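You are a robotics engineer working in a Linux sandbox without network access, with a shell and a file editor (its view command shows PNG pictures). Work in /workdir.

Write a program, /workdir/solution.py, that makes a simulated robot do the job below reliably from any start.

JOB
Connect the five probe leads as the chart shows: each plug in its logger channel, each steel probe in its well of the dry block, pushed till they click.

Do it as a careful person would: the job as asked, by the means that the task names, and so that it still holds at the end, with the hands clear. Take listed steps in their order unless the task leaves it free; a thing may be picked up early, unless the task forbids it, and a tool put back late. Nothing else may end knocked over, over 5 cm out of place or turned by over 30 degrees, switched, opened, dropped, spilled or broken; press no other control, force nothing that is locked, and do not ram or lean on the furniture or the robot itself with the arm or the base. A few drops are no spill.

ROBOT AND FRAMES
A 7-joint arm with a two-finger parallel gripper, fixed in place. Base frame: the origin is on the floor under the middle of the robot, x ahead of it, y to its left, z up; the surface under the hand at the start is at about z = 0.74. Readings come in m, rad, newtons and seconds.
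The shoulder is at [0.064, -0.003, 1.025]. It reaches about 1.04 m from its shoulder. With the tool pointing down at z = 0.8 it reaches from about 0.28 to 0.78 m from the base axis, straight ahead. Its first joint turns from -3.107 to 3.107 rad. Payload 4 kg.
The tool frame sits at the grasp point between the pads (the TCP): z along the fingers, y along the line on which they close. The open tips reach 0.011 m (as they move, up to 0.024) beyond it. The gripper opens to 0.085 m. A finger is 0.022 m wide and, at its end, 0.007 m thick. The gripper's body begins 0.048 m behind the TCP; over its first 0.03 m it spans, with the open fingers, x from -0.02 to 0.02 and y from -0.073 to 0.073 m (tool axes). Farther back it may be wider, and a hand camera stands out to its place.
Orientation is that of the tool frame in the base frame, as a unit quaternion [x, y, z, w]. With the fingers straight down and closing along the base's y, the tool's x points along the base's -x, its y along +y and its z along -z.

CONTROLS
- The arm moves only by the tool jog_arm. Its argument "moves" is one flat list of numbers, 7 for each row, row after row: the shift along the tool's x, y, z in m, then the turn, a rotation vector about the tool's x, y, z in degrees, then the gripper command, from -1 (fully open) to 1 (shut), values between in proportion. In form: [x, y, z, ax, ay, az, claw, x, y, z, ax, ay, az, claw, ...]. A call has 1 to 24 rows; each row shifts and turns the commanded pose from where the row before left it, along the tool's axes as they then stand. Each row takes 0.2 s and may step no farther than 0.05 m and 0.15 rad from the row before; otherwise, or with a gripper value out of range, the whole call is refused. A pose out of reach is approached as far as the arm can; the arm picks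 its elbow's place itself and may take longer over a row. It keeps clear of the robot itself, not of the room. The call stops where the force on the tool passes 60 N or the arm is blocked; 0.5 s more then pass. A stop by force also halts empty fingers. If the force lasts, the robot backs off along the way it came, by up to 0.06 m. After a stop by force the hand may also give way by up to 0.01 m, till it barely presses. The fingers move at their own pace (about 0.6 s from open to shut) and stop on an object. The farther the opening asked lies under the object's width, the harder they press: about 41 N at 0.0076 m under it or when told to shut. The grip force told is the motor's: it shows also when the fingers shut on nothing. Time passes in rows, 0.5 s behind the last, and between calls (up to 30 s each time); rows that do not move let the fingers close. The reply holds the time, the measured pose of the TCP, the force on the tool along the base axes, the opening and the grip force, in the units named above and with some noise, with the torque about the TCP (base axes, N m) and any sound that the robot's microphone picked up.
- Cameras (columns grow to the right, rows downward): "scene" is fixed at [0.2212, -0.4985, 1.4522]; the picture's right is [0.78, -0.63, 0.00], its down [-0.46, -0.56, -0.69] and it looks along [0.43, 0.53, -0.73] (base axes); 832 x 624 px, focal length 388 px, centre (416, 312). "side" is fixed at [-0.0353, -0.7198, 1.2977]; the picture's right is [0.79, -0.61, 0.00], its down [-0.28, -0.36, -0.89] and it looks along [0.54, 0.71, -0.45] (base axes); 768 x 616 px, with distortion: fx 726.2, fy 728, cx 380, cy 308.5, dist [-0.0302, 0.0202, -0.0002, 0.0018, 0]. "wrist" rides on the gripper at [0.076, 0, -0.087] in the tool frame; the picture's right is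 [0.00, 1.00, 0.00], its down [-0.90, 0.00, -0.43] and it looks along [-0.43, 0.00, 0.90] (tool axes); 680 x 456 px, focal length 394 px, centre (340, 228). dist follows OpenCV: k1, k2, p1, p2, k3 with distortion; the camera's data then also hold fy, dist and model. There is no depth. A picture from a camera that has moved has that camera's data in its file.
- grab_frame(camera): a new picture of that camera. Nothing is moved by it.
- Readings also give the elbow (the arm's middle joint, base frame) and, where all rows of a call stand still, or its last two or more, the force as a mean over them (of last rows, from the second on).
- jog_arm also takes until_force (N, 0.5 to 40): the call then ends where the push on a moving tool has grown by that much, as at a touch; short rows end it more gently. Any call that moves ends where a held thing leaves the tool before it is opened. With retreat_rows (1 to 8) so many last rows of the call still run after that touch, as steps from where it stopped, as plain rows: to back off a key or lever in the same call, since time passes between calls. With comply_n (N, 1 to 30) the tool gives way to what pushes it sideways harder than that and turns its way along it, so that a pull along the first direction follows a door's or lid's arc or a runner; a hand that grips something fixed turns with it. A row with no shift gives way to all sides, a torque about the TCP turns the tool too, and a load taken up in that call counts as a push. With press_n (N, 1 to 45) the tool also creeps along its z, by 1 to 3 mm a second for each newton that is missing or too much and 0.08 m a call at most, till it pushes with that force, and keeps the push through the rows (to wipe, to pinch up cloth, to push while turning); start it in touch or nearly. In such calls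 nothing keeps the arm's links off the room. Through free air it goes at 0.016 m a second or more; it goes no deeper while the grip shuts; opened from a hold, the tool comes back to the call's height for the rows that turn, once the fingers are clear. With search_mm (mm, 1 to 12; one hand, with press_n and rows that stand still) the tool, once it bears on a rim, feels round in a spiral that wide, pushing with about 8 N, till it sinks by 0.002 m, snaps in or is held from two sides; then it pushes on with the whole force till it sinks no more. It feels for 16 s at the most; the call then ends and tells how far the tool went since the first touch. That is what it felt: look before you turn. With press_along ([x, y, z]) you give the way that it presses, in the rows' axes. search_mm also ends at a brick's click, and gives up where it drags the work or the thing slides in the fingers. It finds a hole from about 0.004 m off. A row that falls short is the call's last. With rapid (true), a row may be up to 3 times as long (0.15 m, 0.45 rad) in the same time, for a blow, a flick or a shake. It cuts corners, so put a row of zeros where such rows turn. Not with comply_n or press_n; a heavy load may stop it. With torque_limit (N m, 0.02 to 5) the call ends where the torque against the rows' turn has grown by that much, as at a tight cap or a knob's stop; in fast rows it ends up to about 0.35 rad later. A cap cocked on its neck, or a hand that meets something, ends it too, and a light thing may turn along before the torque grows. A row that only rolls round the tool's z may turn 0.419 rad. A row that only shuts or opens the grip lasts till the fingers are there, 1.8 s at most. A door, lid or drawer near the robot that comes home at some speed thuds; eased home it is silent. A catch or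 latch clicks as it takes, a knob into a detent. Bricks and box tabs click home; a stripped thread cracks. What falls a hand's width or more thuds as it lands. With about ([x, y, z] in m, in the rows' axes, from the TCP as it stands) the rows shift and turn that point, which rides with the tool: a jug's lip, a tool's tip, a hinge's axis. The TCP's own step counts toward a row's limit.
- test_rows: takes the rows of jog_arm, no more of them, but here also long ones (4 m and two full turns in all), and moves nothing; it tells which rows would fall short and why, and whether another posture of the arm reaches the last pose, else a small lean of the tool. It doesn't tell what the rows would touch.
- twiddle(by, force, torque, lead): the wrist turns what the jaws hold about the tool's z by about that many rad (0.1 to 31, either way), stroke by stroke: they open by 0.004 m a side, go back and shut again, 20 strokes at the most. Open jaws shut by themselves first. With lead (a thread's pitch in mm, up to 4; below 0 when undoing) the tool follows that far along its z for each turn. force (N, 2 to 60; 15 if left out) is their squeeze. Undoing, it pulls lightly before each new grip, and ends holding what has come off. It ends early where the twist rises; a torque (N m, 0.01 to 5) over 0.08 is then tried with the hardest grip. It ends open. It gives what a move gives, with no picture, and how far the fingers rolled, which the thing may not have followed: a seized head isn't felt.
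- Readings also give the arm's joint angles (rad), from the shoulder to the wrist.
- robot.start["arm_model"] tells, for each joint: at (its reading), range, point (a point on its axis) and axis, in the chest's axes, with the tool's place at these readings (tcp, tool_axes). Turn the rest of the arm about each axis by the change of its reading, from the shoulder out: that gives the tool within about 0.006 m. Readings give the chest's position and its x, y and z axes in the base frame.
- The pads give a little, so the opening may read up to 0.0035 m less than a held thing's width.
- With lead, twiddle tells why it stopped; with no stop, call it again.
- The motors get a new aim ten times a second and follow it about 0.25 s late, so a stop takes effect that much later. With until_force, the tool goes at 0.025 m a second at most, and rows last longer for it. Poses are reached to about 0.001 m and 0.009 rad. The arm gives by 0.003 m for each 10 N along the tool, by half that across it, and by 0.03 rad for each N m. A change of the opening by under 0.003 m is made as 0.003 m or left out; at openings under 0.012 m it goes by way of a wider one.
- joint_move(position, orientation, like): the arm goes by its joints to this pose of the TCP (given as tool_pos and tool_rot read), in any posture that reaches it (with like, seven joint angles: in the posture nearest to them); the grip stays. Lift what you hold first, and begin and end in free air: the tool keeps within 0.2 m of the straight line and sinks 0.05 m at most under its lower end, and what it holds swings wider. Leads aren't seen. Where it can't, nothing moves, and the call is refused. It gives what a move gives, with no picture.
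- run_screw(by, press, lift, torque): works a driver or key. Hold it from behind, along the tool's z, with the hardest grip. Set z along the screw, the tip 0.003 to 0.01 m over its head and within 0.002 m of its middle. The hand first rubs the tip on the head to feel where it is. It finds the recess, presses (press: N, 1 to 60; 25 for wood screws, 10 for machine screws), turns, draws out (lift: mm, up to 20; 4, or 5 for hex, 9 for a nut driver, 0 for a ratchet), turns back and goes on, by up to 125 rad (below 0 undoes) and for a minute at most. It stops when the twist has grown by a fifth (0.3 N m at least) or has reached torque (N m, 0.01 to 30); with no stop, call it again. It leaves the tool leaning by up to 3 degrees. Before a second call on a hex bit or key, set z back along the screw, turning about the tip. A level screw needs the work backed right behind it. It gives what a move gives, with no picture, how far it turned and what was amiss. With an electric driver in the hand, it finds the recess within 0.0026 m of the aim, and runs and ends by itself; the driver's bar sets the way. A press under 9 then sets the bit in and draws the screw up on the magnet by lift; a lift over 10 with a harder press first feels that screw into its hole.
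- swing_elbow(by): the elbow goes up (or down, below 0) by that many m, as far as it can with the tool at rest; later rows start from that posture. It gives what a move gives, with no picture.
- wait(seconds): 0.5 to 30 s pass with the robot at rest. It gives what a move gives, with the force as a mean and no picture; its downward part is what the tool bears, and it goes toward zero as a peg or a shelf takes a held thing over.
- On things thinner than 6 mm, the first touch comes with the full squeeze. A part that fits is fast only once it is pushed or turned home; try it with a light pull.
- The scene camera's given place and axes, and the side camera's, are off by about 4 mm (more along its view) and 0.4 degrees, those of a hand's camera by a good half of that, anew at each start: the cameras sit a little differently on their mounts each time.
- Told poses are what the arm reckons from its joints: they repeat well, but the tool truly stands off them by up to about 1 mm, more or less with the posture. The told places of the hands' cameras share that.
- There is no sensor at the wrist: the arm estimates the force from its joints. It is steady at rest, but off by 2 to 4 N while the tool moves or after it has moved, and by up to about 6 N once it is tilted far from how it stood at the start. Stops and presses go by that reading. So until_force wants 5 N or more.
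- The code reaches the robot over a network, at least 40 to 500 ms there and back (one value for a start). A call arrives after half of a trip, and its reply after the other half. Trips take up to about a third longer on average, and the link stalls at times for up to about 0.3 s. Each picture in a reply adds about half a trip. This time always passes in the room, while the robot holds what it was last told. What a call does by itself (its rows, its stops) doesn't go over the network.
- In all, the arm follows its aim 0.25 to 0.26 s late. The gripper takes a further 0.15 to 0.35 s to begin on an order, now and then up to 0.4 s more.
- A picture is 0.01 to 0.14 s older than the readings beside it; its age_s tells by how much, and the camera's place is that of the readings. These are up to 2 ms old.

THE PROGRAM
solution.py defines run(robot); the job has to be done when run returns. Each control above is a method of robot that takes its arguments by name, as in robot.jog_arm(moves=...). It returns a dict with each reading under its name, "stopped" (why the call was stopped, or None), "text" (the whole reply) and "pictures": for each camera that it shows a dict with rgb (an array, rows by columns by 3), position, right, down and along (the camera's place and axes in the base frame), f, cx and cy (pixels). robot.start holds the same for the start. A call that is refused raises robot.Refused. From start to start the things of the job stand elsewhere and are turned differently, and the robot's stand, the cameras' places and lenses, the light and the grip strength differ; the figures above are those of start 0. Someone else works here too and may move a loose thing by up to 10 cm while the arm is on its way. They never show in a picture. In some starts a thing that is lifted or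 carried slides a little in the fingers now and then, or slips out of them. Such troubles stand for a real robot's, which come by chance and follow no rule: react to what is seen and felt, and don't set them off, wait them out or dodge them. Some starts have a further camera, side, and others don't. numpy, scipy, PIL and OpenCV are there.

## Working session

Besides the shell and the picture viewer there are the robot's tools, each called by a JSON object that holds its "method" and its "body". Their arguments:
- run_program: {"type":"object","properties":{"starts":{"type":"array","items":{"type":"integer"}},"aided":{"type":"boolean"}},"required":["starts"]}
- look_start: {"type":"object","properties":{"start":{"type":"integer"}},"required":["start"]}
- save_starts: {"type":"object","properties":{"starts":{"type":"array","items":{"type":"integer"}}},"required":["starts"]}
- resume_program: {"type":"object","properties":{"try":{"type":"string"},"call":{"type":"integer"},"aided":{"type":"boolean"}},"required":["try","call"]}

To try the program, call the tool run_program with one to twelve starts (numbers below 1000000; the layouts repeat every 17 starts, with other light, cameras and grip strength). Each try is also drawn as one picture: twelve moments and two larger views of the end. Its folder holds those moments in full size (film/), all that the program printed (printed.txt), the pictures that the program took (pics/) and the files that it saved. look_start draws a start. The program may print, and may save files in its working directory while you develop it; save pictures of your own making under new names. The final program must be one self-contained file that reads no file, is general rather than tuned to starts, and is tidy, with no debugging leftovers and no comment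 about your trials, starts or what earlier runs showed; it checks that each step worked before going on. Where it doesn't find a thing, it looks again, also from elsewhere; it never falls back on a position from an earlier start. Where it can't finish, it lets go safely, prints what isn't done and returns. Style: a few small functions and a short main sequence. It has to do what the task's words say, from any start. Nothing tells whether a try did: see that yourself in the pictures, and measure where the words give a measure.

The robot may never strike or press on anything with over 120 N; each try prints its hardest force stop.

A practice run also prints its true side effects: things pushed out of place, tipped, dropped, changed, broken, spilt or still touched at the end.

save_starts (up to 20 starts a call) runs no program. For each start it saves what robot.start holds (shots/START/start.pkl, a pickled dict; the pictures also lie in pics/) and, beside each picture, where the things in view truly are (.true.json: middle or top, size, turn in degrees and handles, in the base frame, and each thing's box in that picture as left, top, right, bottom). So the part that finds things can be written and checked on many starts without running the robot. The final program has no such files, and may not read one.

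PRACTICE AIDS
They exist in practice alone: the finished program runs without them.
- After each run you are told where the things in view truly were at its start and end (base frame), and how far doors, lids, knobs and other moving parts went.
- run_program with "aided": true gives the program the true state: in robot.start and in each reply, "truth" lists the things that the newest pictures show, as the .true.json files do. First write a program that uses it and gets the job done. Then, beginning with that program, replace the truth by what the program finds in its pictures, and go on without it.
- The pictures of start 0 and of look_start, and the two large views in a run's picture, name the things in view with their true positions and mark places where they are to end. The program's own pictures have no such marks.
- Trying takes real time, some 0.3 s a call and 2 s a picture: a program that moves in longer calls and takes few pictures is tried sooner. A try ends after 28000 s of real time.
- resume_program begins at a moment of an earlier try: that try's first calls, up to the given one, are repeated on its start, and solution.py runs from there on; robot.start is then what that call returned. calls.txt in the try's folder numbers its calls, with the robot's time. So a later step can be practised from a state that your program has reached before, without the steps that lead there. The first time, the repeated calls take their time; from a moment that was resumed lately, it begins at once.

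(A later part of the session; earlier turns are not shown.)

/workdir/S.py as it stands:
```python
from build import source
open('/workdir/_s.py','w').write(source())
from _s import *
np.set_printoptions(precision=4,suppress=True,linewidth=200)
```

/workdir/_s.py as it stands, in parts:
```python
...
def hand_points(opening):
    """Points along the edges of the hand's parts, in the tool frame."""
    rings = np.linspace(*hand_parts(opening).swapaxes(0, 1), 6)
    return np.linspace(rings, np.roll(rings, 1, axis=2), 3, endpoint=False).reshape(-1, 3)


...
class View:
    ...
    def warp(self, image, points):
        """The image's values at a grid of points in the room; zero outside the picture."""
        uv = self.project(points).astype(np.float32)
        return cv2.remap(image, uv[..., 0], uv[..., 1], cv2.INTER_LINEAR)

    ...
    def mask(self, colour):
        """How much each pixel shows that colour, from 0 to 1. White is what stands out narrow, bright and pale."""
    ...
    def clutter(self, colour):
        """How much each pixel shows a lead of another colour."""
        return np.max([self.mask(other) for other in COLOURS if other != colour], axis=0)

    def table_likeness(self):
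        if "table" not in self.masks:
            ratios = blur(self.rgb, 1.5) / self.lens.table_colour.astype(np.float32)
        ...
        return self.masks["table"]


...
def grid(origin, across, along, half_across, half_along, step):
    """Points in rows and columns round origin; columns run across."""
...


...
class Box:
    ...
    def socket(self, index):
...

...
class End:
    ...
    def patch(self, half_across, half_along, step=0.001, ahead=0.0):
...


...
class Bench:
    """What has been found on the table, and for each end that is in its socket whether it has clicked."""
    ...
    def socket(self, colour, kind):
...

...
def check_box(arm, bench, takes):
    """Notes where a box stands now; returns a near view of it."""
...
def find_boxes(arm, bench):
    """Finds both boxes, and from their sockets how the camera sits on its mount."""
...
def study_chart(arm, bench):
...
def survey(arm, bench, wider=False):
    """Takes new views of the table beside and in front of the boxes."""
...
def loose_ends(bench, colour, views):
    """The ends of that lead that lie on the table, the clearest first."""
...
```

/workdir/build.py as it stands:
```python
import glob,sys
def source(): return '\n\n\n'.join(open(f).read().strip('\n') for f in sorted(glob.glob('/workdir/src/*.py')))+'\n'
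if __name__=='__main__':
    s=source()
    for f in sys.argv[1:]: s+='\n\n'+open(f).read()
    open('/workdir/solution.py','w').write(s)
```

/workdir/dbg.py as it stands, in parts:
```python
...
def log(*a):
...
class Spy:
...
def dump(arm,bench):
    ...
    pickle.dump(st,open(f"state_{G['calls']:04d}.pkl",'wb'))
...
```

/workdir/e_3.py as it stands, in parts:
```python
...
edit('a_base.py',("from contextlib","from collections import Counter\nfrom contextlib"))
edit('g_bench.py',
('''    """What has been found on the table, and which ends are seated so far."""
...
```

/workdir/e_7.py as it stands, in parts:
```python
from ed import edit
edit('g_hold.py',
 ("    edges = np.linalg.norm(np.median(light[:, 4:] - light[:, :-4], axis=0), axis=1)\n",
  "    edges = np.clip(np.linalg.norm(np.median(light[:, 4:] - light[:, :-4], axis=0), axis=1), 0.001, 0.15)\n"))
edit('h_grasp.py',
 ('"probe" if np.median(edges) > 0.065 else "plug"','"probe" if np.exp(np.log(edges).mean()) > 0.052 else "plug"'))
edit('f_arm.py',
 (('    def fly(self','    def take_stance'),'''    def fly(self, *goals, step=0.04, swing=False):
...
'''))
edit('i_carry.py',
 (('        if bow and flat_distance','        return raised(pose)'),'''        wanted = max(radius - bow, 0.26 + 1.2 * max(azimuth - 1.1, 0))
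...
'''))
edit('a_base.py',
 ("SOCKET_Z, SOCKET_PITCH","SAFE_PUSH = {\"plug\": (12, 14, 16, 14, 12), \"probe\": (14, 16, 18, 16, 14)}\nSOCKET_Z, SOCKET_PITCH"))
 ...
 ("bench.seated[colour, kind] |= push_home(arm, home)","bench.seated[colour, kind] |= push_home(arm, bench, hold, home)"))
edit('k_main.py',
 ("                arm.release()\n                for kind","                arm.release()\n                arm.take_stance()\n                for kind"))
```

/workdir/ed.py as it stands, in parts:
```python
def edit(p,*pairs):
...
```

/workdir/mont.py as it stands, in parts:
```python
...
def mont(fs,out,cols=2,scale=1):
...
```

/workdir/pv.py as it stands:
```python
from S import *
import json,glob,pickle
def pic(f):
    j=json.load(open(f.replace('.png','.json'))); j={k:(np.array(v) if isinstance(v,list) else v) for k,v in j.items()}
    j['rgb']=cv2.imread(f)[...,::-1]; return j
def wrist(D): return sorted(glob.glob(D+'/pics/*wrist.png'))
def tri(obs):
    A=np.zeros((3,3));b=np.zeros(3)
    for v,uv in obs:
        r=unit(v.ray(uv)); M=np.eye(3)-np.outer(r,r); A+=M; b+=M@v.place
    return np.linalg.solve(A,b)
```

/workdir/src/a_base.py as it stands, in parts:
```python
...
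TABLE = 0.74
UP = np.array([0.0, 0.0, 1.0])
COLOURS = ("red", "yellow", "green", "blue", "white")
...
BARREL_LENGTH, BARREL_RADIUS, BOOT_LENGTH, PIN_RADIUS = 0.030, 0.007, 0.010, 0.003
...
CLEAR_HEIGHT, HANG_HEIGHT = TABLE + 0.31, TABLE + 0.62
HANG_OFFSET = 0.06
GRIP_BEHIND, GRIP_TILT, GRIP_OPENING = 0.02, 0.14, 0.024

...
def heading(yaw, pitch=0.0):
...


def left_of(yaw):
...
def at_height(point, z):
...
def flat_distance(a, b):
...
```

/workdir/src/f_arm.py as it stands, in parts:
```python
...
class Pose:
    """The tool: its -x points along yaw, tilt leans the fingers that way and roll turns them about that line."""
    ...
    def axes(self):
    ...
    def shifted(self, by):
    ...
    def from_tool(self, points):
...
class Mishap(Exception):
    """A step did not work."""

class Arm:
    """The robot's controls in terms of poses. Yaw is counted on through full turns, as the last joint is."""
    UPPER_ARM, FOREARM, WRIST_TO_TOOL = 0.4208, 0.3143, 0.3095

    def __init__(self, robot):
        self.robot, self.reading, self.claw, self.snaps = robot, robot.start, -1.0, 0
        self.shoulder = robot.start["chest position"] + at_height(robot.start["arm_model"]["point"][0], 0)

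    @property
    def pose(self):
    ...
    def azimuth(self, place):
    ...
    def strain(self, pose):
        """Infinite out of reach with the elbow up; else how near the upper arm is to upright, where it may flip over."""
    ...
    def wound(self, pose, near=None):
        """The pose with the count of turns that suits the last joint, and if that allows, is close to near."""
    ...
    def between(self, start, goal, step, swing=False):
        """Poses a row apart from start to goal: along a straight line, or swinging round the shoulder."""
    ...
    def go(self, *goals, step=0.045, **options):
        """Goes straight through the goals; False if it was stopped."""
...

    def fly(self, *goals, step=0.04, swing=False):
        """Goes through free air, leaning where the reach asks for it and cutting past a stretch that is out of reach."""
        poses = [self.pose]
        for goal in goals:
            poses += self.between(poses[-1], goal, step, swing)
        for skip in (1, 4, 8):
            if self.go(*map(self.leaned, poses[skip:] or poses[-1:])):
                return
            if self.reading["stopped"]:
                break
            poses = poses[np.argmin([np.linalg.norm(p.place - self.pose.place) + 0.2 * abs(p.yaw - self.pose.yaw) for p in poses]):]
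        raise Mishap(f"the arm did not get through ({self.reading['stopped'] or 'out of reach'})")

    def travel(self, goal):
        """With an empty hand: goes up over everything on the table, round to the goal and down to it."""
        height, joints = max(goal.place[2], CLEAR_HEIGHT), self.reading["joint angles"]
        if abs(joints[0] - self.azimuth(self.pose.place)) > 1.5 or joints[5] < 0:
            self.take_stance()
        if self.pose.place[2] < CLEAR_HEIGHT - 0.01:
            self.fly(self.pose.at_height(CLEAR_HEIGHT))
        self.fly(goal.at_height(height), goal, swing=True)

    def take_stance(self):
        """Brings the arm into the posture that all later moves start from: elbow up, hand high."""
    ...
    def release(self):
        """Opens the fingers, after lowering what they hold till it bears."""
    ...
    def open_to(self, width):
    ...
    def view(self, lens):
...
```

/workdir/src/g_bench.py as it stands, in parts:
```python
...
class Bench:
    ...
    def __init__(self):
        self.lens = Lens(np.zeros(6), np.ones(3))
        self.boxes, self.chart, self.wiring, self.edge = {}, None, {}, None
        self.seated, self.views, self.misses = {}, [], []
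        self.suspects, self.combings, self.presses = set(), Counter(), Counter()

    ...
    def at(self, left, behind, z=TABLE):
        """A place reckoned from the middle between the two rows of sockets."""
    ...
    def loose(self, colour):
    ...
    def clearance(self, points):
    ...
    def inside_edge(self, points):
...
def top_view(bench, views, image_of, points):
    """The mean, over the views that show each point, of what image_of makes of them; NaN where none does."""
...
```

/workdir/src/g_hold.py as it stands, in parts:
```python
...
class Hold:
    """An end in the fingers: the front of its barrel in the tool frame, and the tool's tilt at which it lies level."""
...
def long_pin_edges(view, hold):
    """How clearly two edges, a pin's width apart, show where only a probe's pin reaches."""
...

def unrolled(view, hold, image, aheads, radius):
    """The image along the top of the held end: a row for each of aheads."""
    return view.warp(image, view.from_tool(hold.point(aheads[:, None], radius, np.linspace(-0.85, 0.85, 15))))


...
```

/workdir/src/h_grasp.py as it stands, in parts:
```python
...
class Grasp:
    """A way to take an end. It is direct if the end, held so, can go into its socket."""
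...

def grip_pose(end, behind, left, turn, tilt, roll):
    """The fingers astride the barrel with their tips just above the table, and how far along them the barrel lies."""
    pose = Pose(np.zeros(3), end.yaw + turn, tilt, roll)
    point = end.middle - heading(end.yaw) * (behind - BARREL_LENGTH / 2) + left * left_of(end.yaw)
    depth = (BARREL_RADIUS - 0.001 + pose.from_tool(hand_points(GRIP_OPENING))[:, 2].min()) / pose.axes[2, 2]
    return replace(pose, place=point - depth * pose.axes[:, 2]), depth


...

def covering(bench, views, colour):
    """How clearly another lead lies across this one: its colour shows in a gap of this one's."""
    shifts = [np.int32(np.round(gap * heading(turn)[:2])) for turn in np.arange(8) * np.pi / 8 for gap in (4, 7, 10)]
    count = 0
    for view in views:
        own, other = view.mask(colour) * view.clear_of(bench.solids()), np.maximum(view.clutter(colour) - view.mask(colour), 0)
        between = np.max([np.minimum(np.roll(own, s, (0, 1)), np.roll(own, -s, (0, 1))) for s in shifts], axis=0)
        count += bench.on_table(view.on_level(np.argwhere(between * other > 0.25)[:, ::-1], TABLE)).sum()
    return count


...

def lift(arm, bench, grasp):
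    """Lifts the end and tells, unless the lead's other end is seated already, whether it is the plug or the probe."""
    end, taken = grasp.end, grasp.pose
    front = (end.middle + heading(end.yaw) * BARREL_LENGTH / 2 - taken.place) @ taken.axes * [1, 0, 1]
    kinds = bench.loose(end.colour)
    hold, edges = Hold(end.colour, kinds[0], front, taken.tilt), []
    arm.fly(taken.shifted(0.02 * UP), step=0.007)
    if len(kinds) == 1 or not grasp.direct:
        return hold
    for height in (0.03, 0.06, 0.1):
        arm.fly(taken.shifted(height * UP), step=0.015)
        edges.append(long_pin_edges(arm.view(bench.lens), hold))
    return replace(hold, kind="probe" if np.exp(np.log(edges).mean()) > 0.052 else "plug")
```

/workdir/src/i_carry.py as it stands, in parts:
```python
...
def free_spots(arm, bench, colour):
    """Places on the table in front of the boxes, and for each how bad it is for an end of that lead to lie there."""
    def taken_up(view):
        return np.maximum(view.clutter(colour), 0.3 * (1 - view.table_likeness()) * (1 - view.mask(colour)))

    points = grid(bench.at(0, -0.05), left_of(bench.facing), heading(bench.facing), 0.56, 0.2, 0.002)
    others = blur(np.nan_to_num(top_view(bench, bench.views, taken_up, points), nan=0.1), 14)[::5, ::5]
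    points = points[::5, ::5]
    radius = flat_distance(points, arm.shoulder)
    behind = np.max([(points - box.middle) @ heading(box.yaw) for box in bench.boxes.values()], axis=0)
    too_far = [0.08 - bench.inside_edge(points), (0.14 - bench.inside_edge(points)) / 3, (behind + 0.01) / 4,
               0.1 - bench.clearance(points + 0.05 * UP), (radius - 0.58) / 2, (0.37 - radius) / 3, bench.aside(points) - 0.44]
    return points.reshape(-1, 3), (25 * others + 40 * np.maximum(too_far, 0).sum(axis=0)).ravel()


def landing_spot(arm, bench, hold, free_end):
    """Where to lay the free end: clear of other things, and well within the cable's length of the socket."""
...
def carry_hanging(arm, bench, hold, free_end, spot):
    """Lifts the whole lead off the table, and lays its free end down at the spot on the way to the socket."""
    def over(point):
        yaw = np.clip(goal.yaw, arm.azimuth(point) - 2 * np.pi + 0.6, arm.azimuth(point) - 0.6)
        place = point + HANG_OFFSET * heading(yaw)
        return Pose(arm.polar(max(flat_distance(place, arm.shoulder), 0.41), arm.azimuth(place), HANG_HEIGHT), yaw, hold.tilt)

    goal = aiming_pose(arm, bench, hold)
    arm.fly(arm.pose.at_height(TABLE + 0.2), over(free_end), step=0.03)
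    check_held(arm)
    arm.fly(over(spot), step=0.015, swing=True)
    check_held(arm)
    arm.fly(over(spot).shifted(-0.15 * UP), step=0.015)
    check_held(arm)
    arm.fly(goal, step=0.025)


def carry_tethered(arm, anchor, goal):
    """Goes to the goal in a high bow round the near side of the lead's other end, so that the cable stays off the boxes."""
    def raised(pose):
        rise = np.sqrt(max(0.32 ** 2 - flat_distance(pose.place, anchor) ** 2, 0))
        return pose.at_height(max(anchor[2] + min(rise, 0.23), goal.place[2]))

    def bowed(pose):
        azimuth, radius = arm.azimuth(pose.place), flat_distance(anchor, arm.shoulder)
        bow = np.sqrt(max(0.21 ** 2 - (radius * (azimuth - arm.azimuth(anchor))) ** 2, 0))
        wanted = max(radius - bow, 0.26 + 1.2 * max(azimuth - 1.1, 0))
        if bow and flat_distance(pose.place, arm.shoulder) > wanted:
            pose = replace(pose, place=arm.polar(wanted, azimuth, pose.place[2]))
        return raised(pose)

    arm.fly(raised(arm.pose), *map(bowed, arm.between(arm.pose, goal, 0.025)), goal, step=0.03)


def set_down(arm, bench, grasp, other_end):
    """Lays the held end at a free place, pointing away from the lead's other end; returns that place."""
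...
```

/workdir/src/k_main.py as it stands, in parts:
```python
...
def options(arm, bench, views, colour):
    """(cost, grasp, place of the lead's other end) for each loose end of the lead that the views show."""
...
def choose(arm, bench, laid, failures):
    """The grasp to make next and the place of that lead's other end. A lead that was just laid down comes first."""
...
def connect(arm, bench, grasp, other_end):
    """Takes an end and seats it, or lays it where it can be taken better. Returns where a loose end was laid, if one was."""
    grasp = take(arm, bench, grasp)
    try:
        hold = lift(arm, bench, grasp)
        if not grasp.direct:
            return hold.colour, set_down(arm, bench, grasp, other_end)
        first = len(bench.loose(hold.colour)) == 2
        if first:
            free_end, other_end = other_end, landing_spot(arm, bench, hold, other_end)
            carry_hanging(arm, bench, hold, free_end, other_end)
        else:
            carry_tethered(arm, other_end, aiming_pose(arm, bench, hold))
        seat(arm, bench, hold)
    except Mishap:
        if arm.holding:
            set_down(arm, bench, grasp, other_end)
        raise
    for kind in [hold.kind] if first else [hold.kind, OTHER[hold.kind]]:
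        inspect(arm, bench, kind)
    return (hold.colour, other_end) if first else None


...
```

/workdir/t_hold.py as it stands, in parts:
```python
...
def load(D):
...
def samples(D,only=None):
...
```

View /workdir/v/a.png

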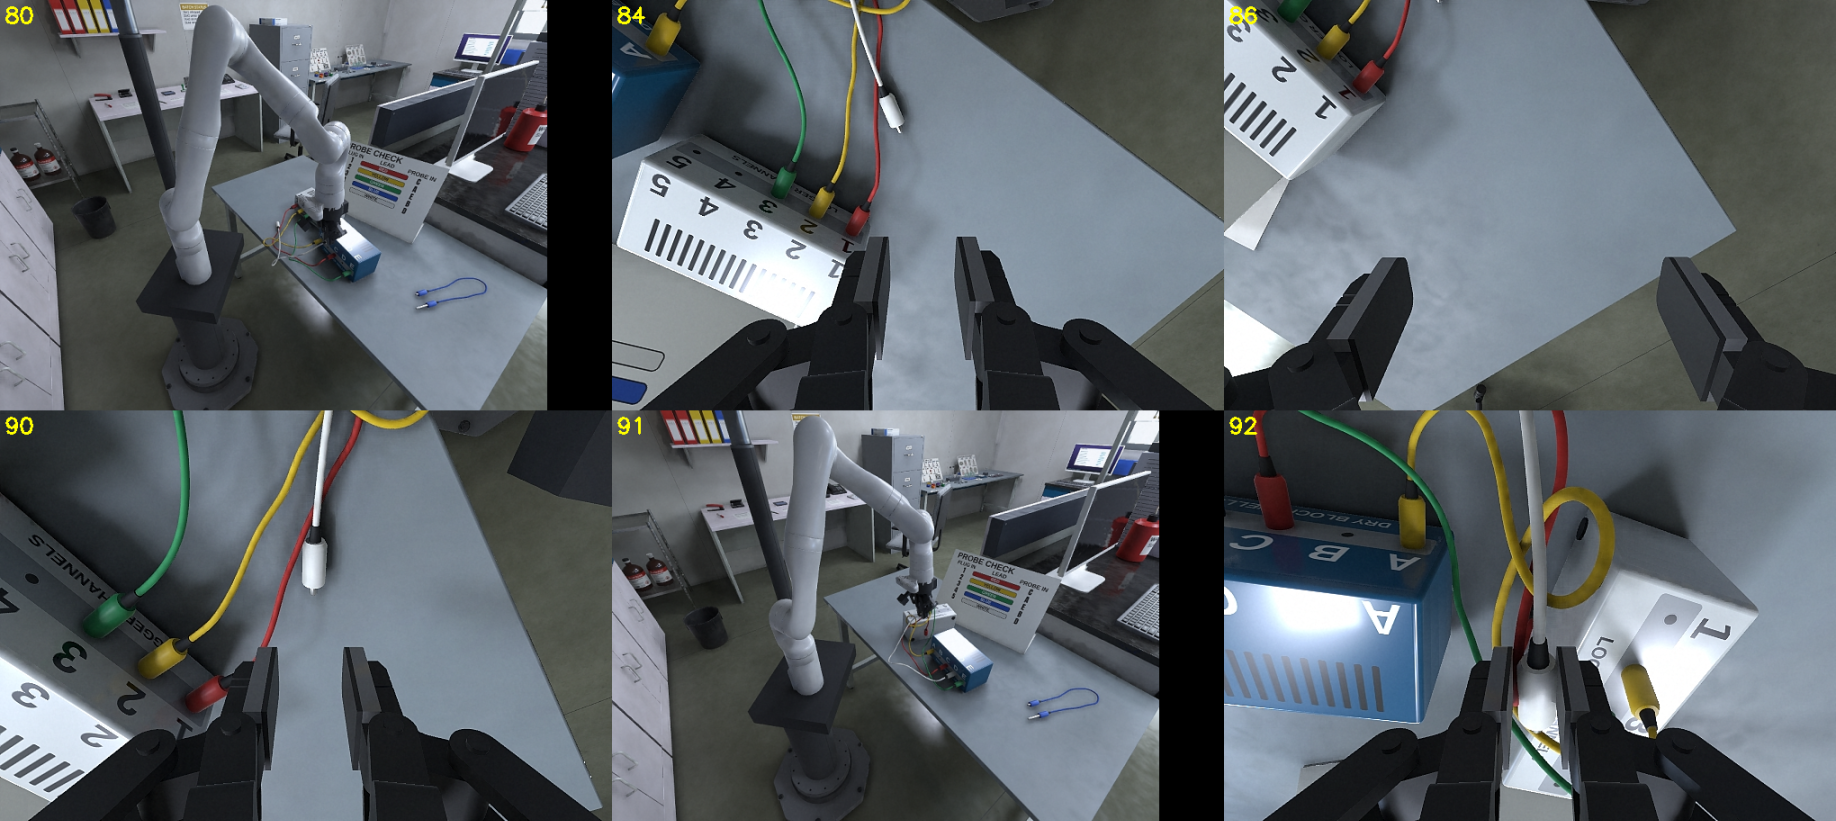

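```bash
cd /workdir; grep -h -o "stopped in row [0-9]*: the force[^']*" runs/027_*/log.txt runs/024_*/log.txt | sed -E 's/[0-9.]+/N/g' | sort | uniq -c; awk '$1>=391 && $1<=397' runs/027_start23/log.txt | cut -c1-260; sed -n '392,399p' runs/027_start23/calls.txt | cut -c1-200; python3 - <<'E'
import glob,cv2
from mont import mont
fs=sorted((f for f in glob.glob("runs/027_start23/pics/*.png") if "/000_" not in f),key=lambda f:int(f.split("/")[-1].split("_")[0]))
mont([cv2.resize(cv2.imread(fs[n-1])[200:420,260:420],None,fx=3,fy=3,interpolation=cv2.INTER_CUBIC) for n in (92,93,94)],'v/a.png',3,1)
E
```

```text
    122 stopped in row N: the force on the tool changed by as much as was asked; the commanded pose now lies on the row
 396  780.3  take -> G(E(white [0.2972 0.2833] y1.73 q2028) P([0.3016 0.2713 0.7667] y-4.55 t0.14 r-0.00) direct=True c6.20)
 396  780.3  lift [  G(E(white [0.2972 0.2833] y1.73 q2028) P([0.3016 0.2713 0.7667] y-4.55 t0.14 r-0.00) direct=True c6.20)]
 397  781.8   TRUE plug  tip true-est [-2.3  1.2  0.2] pitch true -3.0 est 0.0 dyaw 1.7
 397  781.8  lift -> H(white plug [-0.0245  0.      0.0234] t0.142)
 397  781.8  carry_tethered [ [0.5406 0.089  0.782 ] P([0.4154 0.2386 0.9168] y-5.49 t0.14 r0.00)]
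392 770.3 s jog_arm
393 771.4 s jog_arm
394 772.6 s jog_arm
395 774.3 s jog_arm
396 780.3 s jog_arm
397 781.8 s jog_arm
398 786.3 s jog_arm
399 786.7 s grab_frame
```

View /workdir/v/a.png

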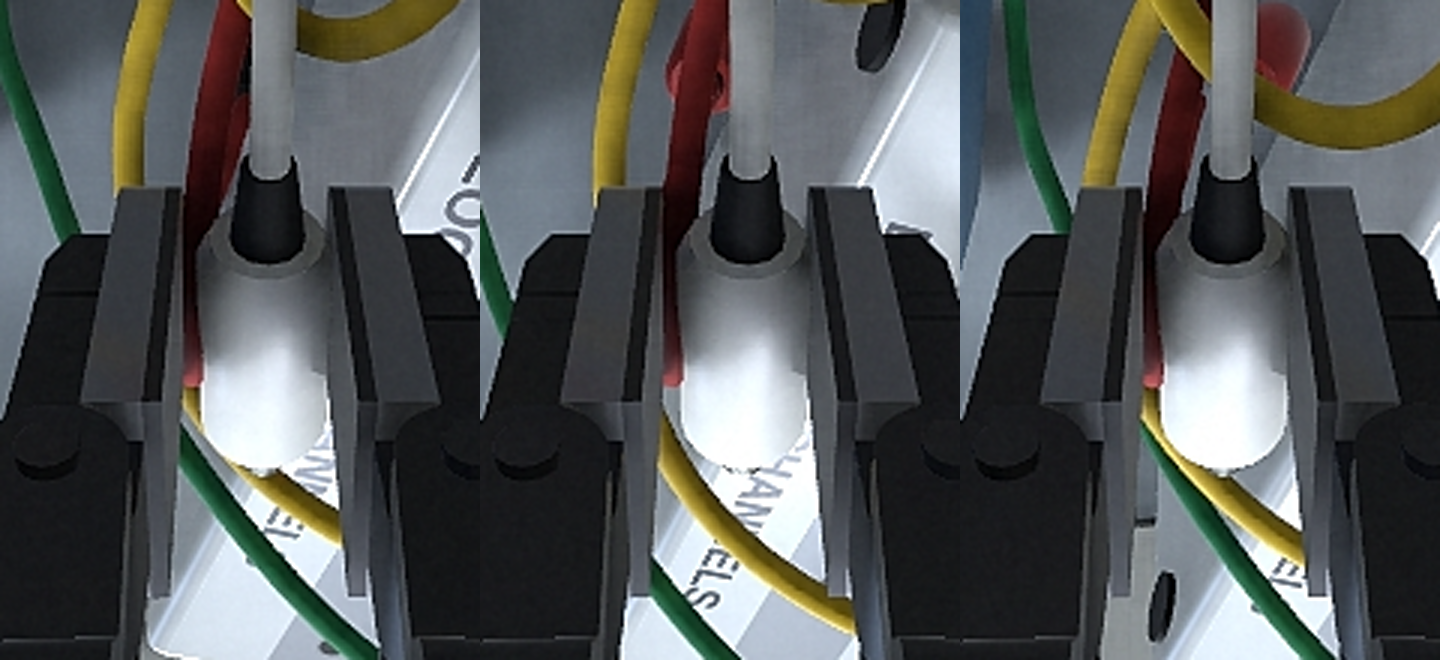

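```bash
cd /workdir && cat > t_pinch.py <<'E'
from t_hold import *
out=[]
for D in sorted(glob.glob('runs/02[347]_start*')):
    for v,w,P,k,T in samples(D):
        st=' '.join(v['stack']); st='lift' if ('lift' in st) else 'aim' if 'aim' in st else 'line'
        if st!='lift' and not (D.endswith('027_start23') and v['n'] in(92,93,94)): continue
        pts=w.from_tool(grid(np.array([0.013,0,0.023]),left_of(0),heading(0),0.016,0.012,0.0005))
        out.append(dict(D=D[5:],n=v['n'],col=k[0],rgb=w.warp(w.rgb,pts),m={c:w.warp(w.mask(c),pts) for c in COLOURS},tc=w.lens.table_colour))
pickle.dump(out,open('pinch.pkl','wb')); print(len(out))
E
python3 t_pinch.py; cat > t_pinch2.py <<'E'
from S import *
import pickle
from mont import mont
data=pickle.load(open('pinch.pkl','rb'))
def score(d,cols):
    m=np.max([d['m'][c] for c in cols if c!=d['col']]+[0*d['m']['red']],axis=0)
    return max(m[20:29,19:25].mean(),m[20:29,40:46].mean())
for cols in (COLOURS[:4],COLOURS[4:]):
    s=sorted(((score(d,cols),d['D'],d['n']) for d in data),reverse=True); print([(round(float(a),2),b,c) for a,b,c in s[:14]])
top=sorted(data,key=lambda d:-score(d,COLOURS[:4]))[:8]+sorted(data,key=lambda d:-score(d,COLOURS[4:]))[:8]
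ims=[]
for d in top:
    im=cv2.resize(np.uint8(d['rgb'][::-1,:,::-1]),None,fx=4,fy=4,interpolation=cv2.INTER_CUBIC)
    for a in(19,40): cv2.rectangle(im,(a*4,20*4),(a*4+24,29*4),(255,0,255),1)
    cv2.putText(im,f"{d['D']} {d['n']}",(2,15),0,0.5,(0,255,255),1); ims.append(im)
mont(ims,'v/a.png',4,1)
E
python3 t_pinch2.py
```

```text
381
[(1.0, '027_start23', 93), (1.0, '027_start23', 92), (0.95, '027_start23', 94), (0.36, '024_start25', 62), (0.0, '023_start3', 18), (0.0, '023_start3', 17), (0.0, '023_start3', 37), (0.0, '024_start22', 75), (0.0, '023_start3', 19), (0.0, '027_start30', 103), (0.0, '027_start30', 102), (0.0, '027_start30', 101), (0.0, '027_start30', 83), (0.0, '027_start30', 82)]
[(0.59, '023_start0', 19), (0.55, '027_start24', 41), (0.52, '024_start17', 23), (0.51, '027_start28', 124), (0.47, '023_start9', 19), (0.43, '024_start27', 19), (0.43, '027_start30', 21), (0.42, '024_start23', 116), (0.4, '024_start22', 152), (0.39, '024_start18', 58), (0.35, '023_start13', 40), (0.35, '024_start21', 161), (0.34, '023_start9', 17), (0.34, '024_start25', 51)]
```

View /workdir/v/a.png

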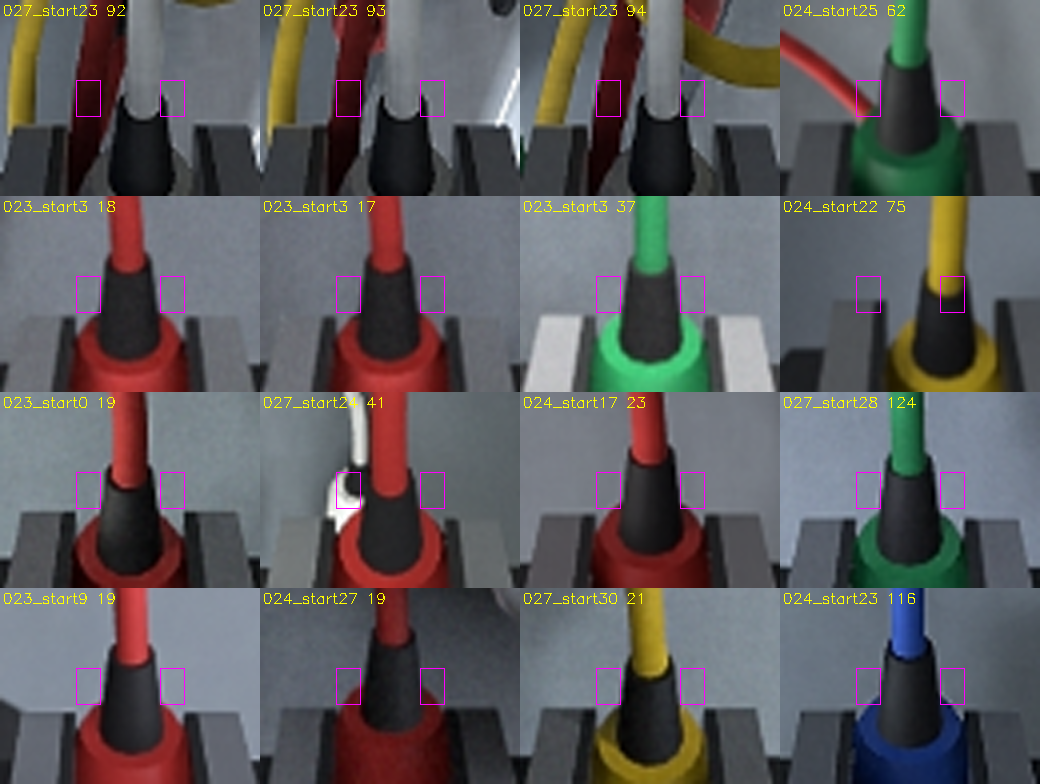

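```bash
cd /workdir && grep -h "look_closely ->" runs/02[347]_*/log.txt | sed -E 's/.*direct=(True|False) c([0-9.]+).*/\1 \2/' | awk '{k=$1" "int($2); n[k]++} END{for(k in n) print k,n[k]}' | sort -k1,1 -k2,2n; grep "look_closely ->" runs/02[347]_*/log.txt | awk '/direct=True c([2-9]|[1-9][0-9])/' | sed -E 's/ +/ /g; s/look_closely -> //; s/P\(.*direct/direct/' | cut -c1-150; cat t_land.py
```

```text
False 3 16
False 4 4
False 5 3
False 8 1
True 0 218
True 1 17
True 2 12
True 3 8
True 4 1
True 5 2
True 6 2
True 7 1
True 10 1
runs/023_start0/log.txt: 450 801.1 G(E(green [0.448 0.4902] y2.84 q1708) direct=True c6.69)
runs/023_start12/log.txt: 426 783.0 G(E(green [0.1428 0.6362] y4.03 q1861) direct=True c2.13)
runs/023_start13/log.txt: 491 994.5 G(E(blue [ 0.35 -0.3928] y3.17 q1756) direct=True c3.06)
runs/023_start13/log.txt: 515 1048.6 G(E(blue [ 0.3497 -0.42 ] y3.12 q1704) direct=True c2.54)
runs/023_start3/log.txt: 40 85.7 G(E(red [0.3122 0.3182] y3.70 q2065) direct=True c2.26)
runs/023_start6/log.txt: 40 88.6 G(E(red [0.2898 0.3103] y3.62 q1715) direct=True c2.86)
runs/023_start6/log.txt: 221 405.7 G(E(green [0.2213 0.6284] y3.29 q1683) direct=True c3.19)
runs/024_start17/log.txt: 446 744.0 G(E(green [0.4473 0.4913] y2.84 q1782) direct=True c5.01)
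runs/024_start18/log.txt: 227 422.4 G(E(red [0.2446 0.403 ] y4.35 q1912) direct=True c3.92)
runs/024_start20/log.txt: 40 100.3 G(E(red [0.3098 0.3187] y3.71 q1660) direct=True c3.67)
runs/024_start20/log.txt: 151 313.8 G(E(green [0.1865 0.421 ] y3.92 q1924) direct=True c2.42)
runs/024_start21/log.txt: 219 365.1 G(E(yellow [0.3807 0.3096] y0.73 q2254) direct=True c10.33)
runs/024_start22/log.txt: 818 1242.2 G(E(green [0.3308 0.3711] y3.59 q1734) direct=True c7.32)
runs/024_start23/log.txt: 40 100.8 G(E(red [0.2901 0.31 ] y3.61 q1810) direct=True c3.47)
runs/024_start24/log.txt: 150 292.3 G(E(red [0.2051 0.5448] y3.73 q1854) direct=True c3.89)
runs/024_start24/log.txt: 470 875.2 G(E(green [0.0004 0.6208] y3.55 q1807) direct=True c2.79)
runs/024_start25/log.txt: 40 94.6 G(E(red [0.2437 0.333 ] y3.76 q1949) direct=True c2.18)
runs/024_start26/log.txt: 41 101.6 G(E(red [0.2218 0.3872] y4.51 q1966) direct=True c4.24)
runs/024_start27/log.txt: 45 90.3 G(E(red [0.3938 0.1364] y3.53 q1714) direct=True c2.37)
runs/027_start21/log.txt: 45 91.5 G(E(red [0.3684 0.1513] y3.32 q2147) direct=True c2.02)
runs/027_start21/log.txt: 193 338.9 G(E(yellow [0.3764 0.3417] y0.94 q1985) direct=True c5.33)
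runs/027_start23/log.txt: 40 101.0 G(E(red [0.2899 0.3098] y3.62 q1894) direct=True c3.39)
runs/027_start23/log.txt: 390 763.5 G(E(white [0.2972 0.2833] y1.73 q2028) direct=True c6.20)
runs/027_start24/log.txt: 151 302.2 G(E(red [0.2049 0.5448] y3.73 q1819) direct=True c3.70)
runs/027_start24/log.txt: 346 670.1 G(E(green [0.0002 0.6207] y3.54 q1812) direct=True c2.68)
runs/027_start30/log.txt: 158 318.4 G(E(red [0.3481 0.0916] y3.56 q1767) direct=True c2.82)
runs/027_start30/log.txt: 441 811.4 G(E(green [0.3567 0.315 ] y3.09 q1859) direct=True c2.54)
import sys,re,glob,pickle,numpy as np
from S import *
np.set_printoptions(precision=3,suppress=True)
for D in sys.argv[1:]:
    fs=sorted(glob.glob(D+'/state_*.pkl'))
    if not fs: continue
    st=pickle.load(open(fs[0],'rb')); b=Bench(); b.boxes={k:Box(**v) for k,v in st['boxes'].items()}; b.edge=st['edge']; b.wiring=st['wiring']
    A=np.array([heading(b.facing),left_of(b.facing)]); o=b.at(0,0)
    print(D,'edge at',[round(float(b.inside_edge(b.at(l,0))),2) for l in(0.3,0,-0.3)],'r',flat_distance(o,st['shoulder']).round(2))
    L=open(D+'/log.txt').read().split('\n'); hold=None
    for i,l in enumerate(L):
        m=re.search(r'lift -> H\((\w+) (\w+)',l)
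        if m: hold=m.groups()
        m=re.search(r'landing_spot -> \[(.*)\]',l)
        if m:
            p=np.array(m.group(1).split(),float); s=b.socket(*hold); d=b.socket(hold[0],OTHER[hold[1]])
            e=None
            for l2 in L[i+1:]:
                if 'landing_spot' in l2: break
                m2=re.search(r'take \[ *G\(E\((\w+) \[(.*?)\] y(\S+)',l2)
                if m2:
                    if m2.group(1)==hold[0]: e=np.r_[np.array(m2.group(2).split(),float),0.74]; y=float(m2.group(3))
                    break
            side=np.sign((d-s)@A[1])*((p-s)@A[1])
            print('  %-6s %-5s spot'%hold,A@(p-o),'edge %.2f span %.2f side %+.2f'%(b.inside_edge(p),flat_distance(p,s),side),'' if e is None else '| rest-spot %s edge %.2f yaw %.1f'%(A@(e-p),b.inside_edge(e),nearest_turn(y-b.facing,0)))
```

```bash
cd /workdir && cat > e_8.py <<'E'
from ed import edit
edit('f_arm.py',
 ('''class Arm:
''','''class Snag(Mishap):
    """The held end has caught on another lead."""


class Arm:
'''),
 (('    def fly(self','    def travel'),'''    def fly(self, *goals, step=0.04, swing=False, **options):
        """Goes through free air, leaning where the reach asks for it and cutting past a stretch that is out of reach.

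        With until_force, a pull that strong makes it go back the way it came.
        """
        poses, done = [self.pose], 0
        for goal in goals:
            poses += self.between(poses[-1], goal, step, swing)
        poses[1:] = map(self.leaned, poses[1:])
        for skip in (1, 4, 8):
            if self.go(*poses[done + skip:] or poses[-1:], **options):
                return
            done = np.argmin([np.linalg.norm(p.place - self.pose.place) + 0.2 * abs(p.yaw - self.pose.yaw) for p in poses])
            if self.reading["stopped"] and options and self.holding:
                self.go(*poses[max(done - 1, 0)::-1])
                raise Snag("the held lead has caught on something")
            if self.reading["stopped"]:
                break
        raise Mishap(f"the arm did not get through ({self.reading['stopped'] or 'out of reach'})")

'''))
edit('a_base.py',("HANG_OFFSET = 0.06\n","HANG_OFFSET, SNAG_FORCE = 0.06, 8\n"))
edit('g_bench.py',("self.seated, self.views, self.misses = {}, [], []","self.seated, self.views, self.misses, self.snags = {}, [], [], []"))
edit('g_hold.py',
 ('def unrolled(','''def cable_in_fingers(view, colour):
    """Whether another lead shows between a finger's tip and the held end."""
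    patches = (grid(np.array([0.013, side, 0.023]), left_of(0), heading(0), 0.0013, 0.002, 0.0005) for side in (-0.0053, 0.0053))
    return max(view.warp(view.clutter(colour), view.from_tool(patch)).mean() for patch in patches) > 0.6


def unrolled('''))
edit('h_grasp.py',
 (('def grip_pose','def covering'),'''def grip_pose(end, behind, left, turn, tilt, roll, gap):
    """The fingers astride the barrel with their tips that gap above the table, and how far along them the barrel lies."""
    pose = Pose(np.zeros(3), end.yaw + turn, tilt, roll)
    point = end.middle - heading(end.yaw) * (behind - BARREL_LENGTH / 2) + left * left_of(end.yaw)
    depth = (BARREL_RADIUS - gap + pose.from_tool(hand_points(GRIP_OPENING))[:, 2].min()) / pose.axes[2, 2]
    return replace(pose, place=point - depth * pose.axes[:, 2]), depth


def crowding(bench, views, end):
    """For places back from the barrel's front: the best sideways shift, and how much of the fingers' room is then taken up."""
    points, lefts = end.patch(0.025, 0.03), np.arange(-25, 26)
    others, own = (np.nan_to_num(top_view(bench, views, image_of, points))
                   for image_of in (lambda view: view.clutter(end.colour), lambda view: view.mask(end.colour)))
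    taken = np.maximum(others * (np.abs(lefts) > 7), own * (np.abs(lefts) > 12))
    for behind in (20, 25, 11, 4, 31):
        crowded, left = min((taken[33 - behind:58 - behind, np.abs(lefts - left) < 23].sum() / 700 + 0.002 * abs(left), left)
                            for left in range(-3, 4))
        yield behind / 1000, left / 1000, crowded


def plan_grasp(arm, bench, views, end):
    """The best way to take the end, or None. Places where a grasp has failed count against it.

    Where a cable lies beside the end, the fingertips stay above that cable and the end is moved to a free place first.
    """
    hand, found = hand_points(GRIP_OPENING), []
    snags = sum(flat_distance(end.middle, snag) < 0.04 for snag in bench.snags)
    for (behind, left, crowded), turn, tilt, roll, shallow in product(
            crowding(bench, views, end), (0, np.pi), (GRIP_TILT, 0.25, 0.36, 0.48, 0, -0.15, -0.3, -0.45),
            (0, 0.08, -0.08, 0.16, -0.16, 0.25, -0.25), (False, True)):
        pose, depth = grip_pose(end, behind, left, turn, tilt, roll, 0.004 if shallow else 0.001)
        if depth < (0.0235 if shallow else 0.026) and not arm.strain(pose) and flat_distance(pose.place, arm.shoulder) > 0.18:
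            room = bench.clearance(pose.from_tool(hand)).min()
            direct = turn == 0 and tilt >= GRIP_TILT and depth < 0.0225 and GRIP_BEHIND <= behind < 0.03 and not shallow
            missed = sum(2 + 4 * (gap < 0.006) for gap in (flat_distance(pose.place, miss) for miss in bench.misses) if gap < 0.03)
            pinching = 1 + 30 * crowded + 100 * max(crowded - 0.16, 0) if shallow else 130 * crowded + 6 * snags
            cost = (3 * (not direct) + 300 * abs(depth - 0.0195) + 100 * max(0.01 - room, 0) + 100 * abs(behind - GRIP_BEHIND)
                    + pinching + missed)
            found += [Grasp(end, pose, direct, cost)] * int(room > 0.003)
    best = min(found, key=lambda grasp: grasp.cost, default=None)
    return best and replace(best, pose=arm.wound(best.pose, arm.azimuth(best.pose.place) - np.pi))


'''),
 (('def lift(',None),'''def lift(arm, bench, grasp):
    """Lifts the end, makes sure that nothing else comes along, and tells whether it is the plug or the probe."""
    end, taken, views = grasp.end, grasp.pose, []
    for height in (0.03, 0.06, 0.1):
        arm.fly(taken.shifted(height * UP), step=0.01, until_force=SNAG_FORCE)
        views.append(arm.view(bench.lens))
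    if all(cable_in_fingers(view, end.colour) for view in views):
        raise Snag(f"another cable was gripped with the {end.colour} lead")
    front = (end.middle + heading(end.yaw) * BARREL_LENGTH / 2 - taken.place) @ taken.axes * [1, 0, 1]
    kinds = bench.loose(end.colour)
    hold = Hold(end.colour, kinds[0], front, taken.tilt)
    long_pin = np.exp(np.mean([np.log(long_pin_edges(view, hold)) for view in views])) > 0.052
    return replace(hold, kind=kinds[-1]) if long_pin else hold
'''))
edit('i_carry.py',
 ("0.3 * (1 - view.table_likeness())","0.15 * (1 - view.table_likeness())"),
 ("nan=0.1), 14)","nan=0.05), 17)"),("(25 * others","(50 * others"),
 ("    arm.fly(arm.pose.at_height(TABLE + 0.2), over(free_end), step=0.03)\n","    arm.fly(arm.pose.at_height(TABLE + 0.2), over(free_end), step=0.03, until_force=SNAG_FORCE)\n"),
 ("goal, step=0.03)\n\n\ndef set_down","goal, step=0.03, until_force=SNAG_FORCE)\n\n\ndef set_down"))
edit('k_main.py',
 ('''    except Mishap:
        if arm.holding:''','''    except Snag:
        bench.snags.append(grasp.end.middle)
        raise
    except Mishap:
        if arm.holding:'''))
E
cp -r src v/src027; python3 e_8.py && cat > t_land2.py <<'E'
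from t_cov3 import *
import re,time
class A(Arm):
    def __init__(s,sh): s.shoulder=sh
    pose=Pose(np.zeros(3),0)
for D in sys.argv[1:]:
    calls=[int(f[-8:-4]) for f in sorted(glob.glob(D+'/state_*.pkl'))]
    for l in open(D+'/log.txt'):
        m=re.search(r'^ *(\d+).*carry_hanging \[ +H\((\w+) (\w+).*?t[-0-9.]+\) \[(.*?)\] \[(.*?)\]',l)
        if m:
            k=max(i for i,c in enumerate(calls) if c<int(m.group(1))); b,st=load(D,k)
            fe,old=(np.array(m.group(i).split(),float) for i in(4,5))
            new=landing_spot(A(st['shoulder']),b,Hold(m.group(2),m.group(3),0,0),fe)
            R=np.array([heading(b.facing),left_of(b.facing)])
            if flat_distance(new,old)>0.02: print(D[5:],m.group(2),m.group(3),(R@(old-b.at(0,0))).round(2),'->',(R@(new-b.at(0,0))).round(2),'edge %.2f'%b.inside_edge(new))
E
time python3 t_land2.py runs/027_start* runs/024_start2[15]
```

```text
027_start21 yellow plug [-0.05  0.44] -> [-0.01  0.31] edge 0.16
027_start22 yellow probe [-0.07  0.29] -> [-0.05  0.3 ] edge 0.17
027_start23 yellow probe [-0.07  0.25] -> [-0.04 -0.31] edge 0.11
027_start23 white probe [-0.09  0.19] -> [-0.06 -0.33] edge 0.09
027_start24 yellow probe [-0.09 -0.28] -> [-0.11 -0.26] edge 0.10
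027_start24 red probe [-0.14 -0.42] -> [-0.11 -0.26] edge 0.10
027_start28 red probe [-0.09  0.18] -> [-0.14 -0.33] edge 0.08
024_start21 yellow plug [-0.05  0.44] -> [-0.02  0.41] edge 0.15
024_start21 green probe [-0.06 -0.43] -> [-0.01 -0.34] edge 0.17
024_start21 green probe [-0.09 -0.44] -> [-0.06 -0.42] edge 0.13
024_start21 green probe [-0.05 -0.4 ] -> [-0.05 -0.35] edge 0.14
024_start21 green probe [-0.06 -0.41] -> [-0.04 -0.33] edge 0.15
024_start21 blue plug [-0.04  0.34] -> [0.   0.39] edge 0.19
real	0m14.645s
user	0m14.471s
sys	0m0.415s
```

```bash
cd /workdir && cat > exp/snag.py <<'E'
def run(robot):
    robot=Spy(robot); arm,bench=Arm(robot),Bench()
    arm.take_stance(); find_boxes(arm,bench); study_chart(arm,bench)
    laid=None
    for _ in range(6):
        if len(bench.seated)==2: break
        try:
            grasp,other=choose(arm,bench,laid,Counter()); laid=connect(arm,bench,grasp,other)
        except Mishap: arm.release(); laid=None
    done=list(bench.seated)[0][0]
    survey(arm,bench)
    for colour in COLOURS:
        if colour==done: continue
        bench.snags=[e.middle for e in loose_ends(bench,colour,bench.views)]*2
        opts=options(arm,bench,bench.views,colour)
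        if not opts: continue
        _,grasp,other=min(opts,key=lambda o:o[0])
        try:
            r=connect(arm,bench,grasp,other); log('SHALLOW done',r,arm.opening)
        except Mishap as m: log('SHALLOW failed',m); arm.release()
    # grip the connected cable near the plug and pull
    box=bench.boxes['plug']; v=check_box(arm,bench,'plug')
    pts=grid(bench.socket(done,'plug')-0.10*heading(box.yaw)-0.025*UP,left_of(box.yaw),heading(box.yaw),0.12,0.02,0.001)
    m=v.warp(v.mask(done),pts)>0.5
    if m.sum()<20: log('no cable'); return
    P=pts[m]; c=P[np.argmin(flat_distance(P,np.median(P,axis=0)))]; Q=P[flat_distance(P,c)<0.02]; d=np.linalg.svd((Q-Q.mean(0))[:,:2])[2][0]
    yaw=np.arctan2(d[1],d[0]); yaw+=np.pi*(np.cos(yaw-box.yaw)<0)
    g=arm.wound(Pose(at_height(c,TABLE+0.026),yaw)); arm.open_to(0.04); arm.travel(g.shifted(0.1*UP)); arm.go(g,step=0.01,until_force=8); arm.open_to(0); log('cable',arm.opening)
    f0=arm.force; G['verbose']=g
    try: arm.fly(g.shifted(0.1*UP),g.shifted(0.25*UP-0.25*left_of(box.yaw)),step=0.03,until_force=SNAG_FORCE)
    except Mishap as m: log('GUARD',m)
    G['verbose']=None
    arm.release(); check_box(arm,bench,'plug'); check_box(arm,bench,'probe')
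E
python3 build.py dbg.py exp/snag.py && python3 -c "import solution"
```

```text
(no output)
```

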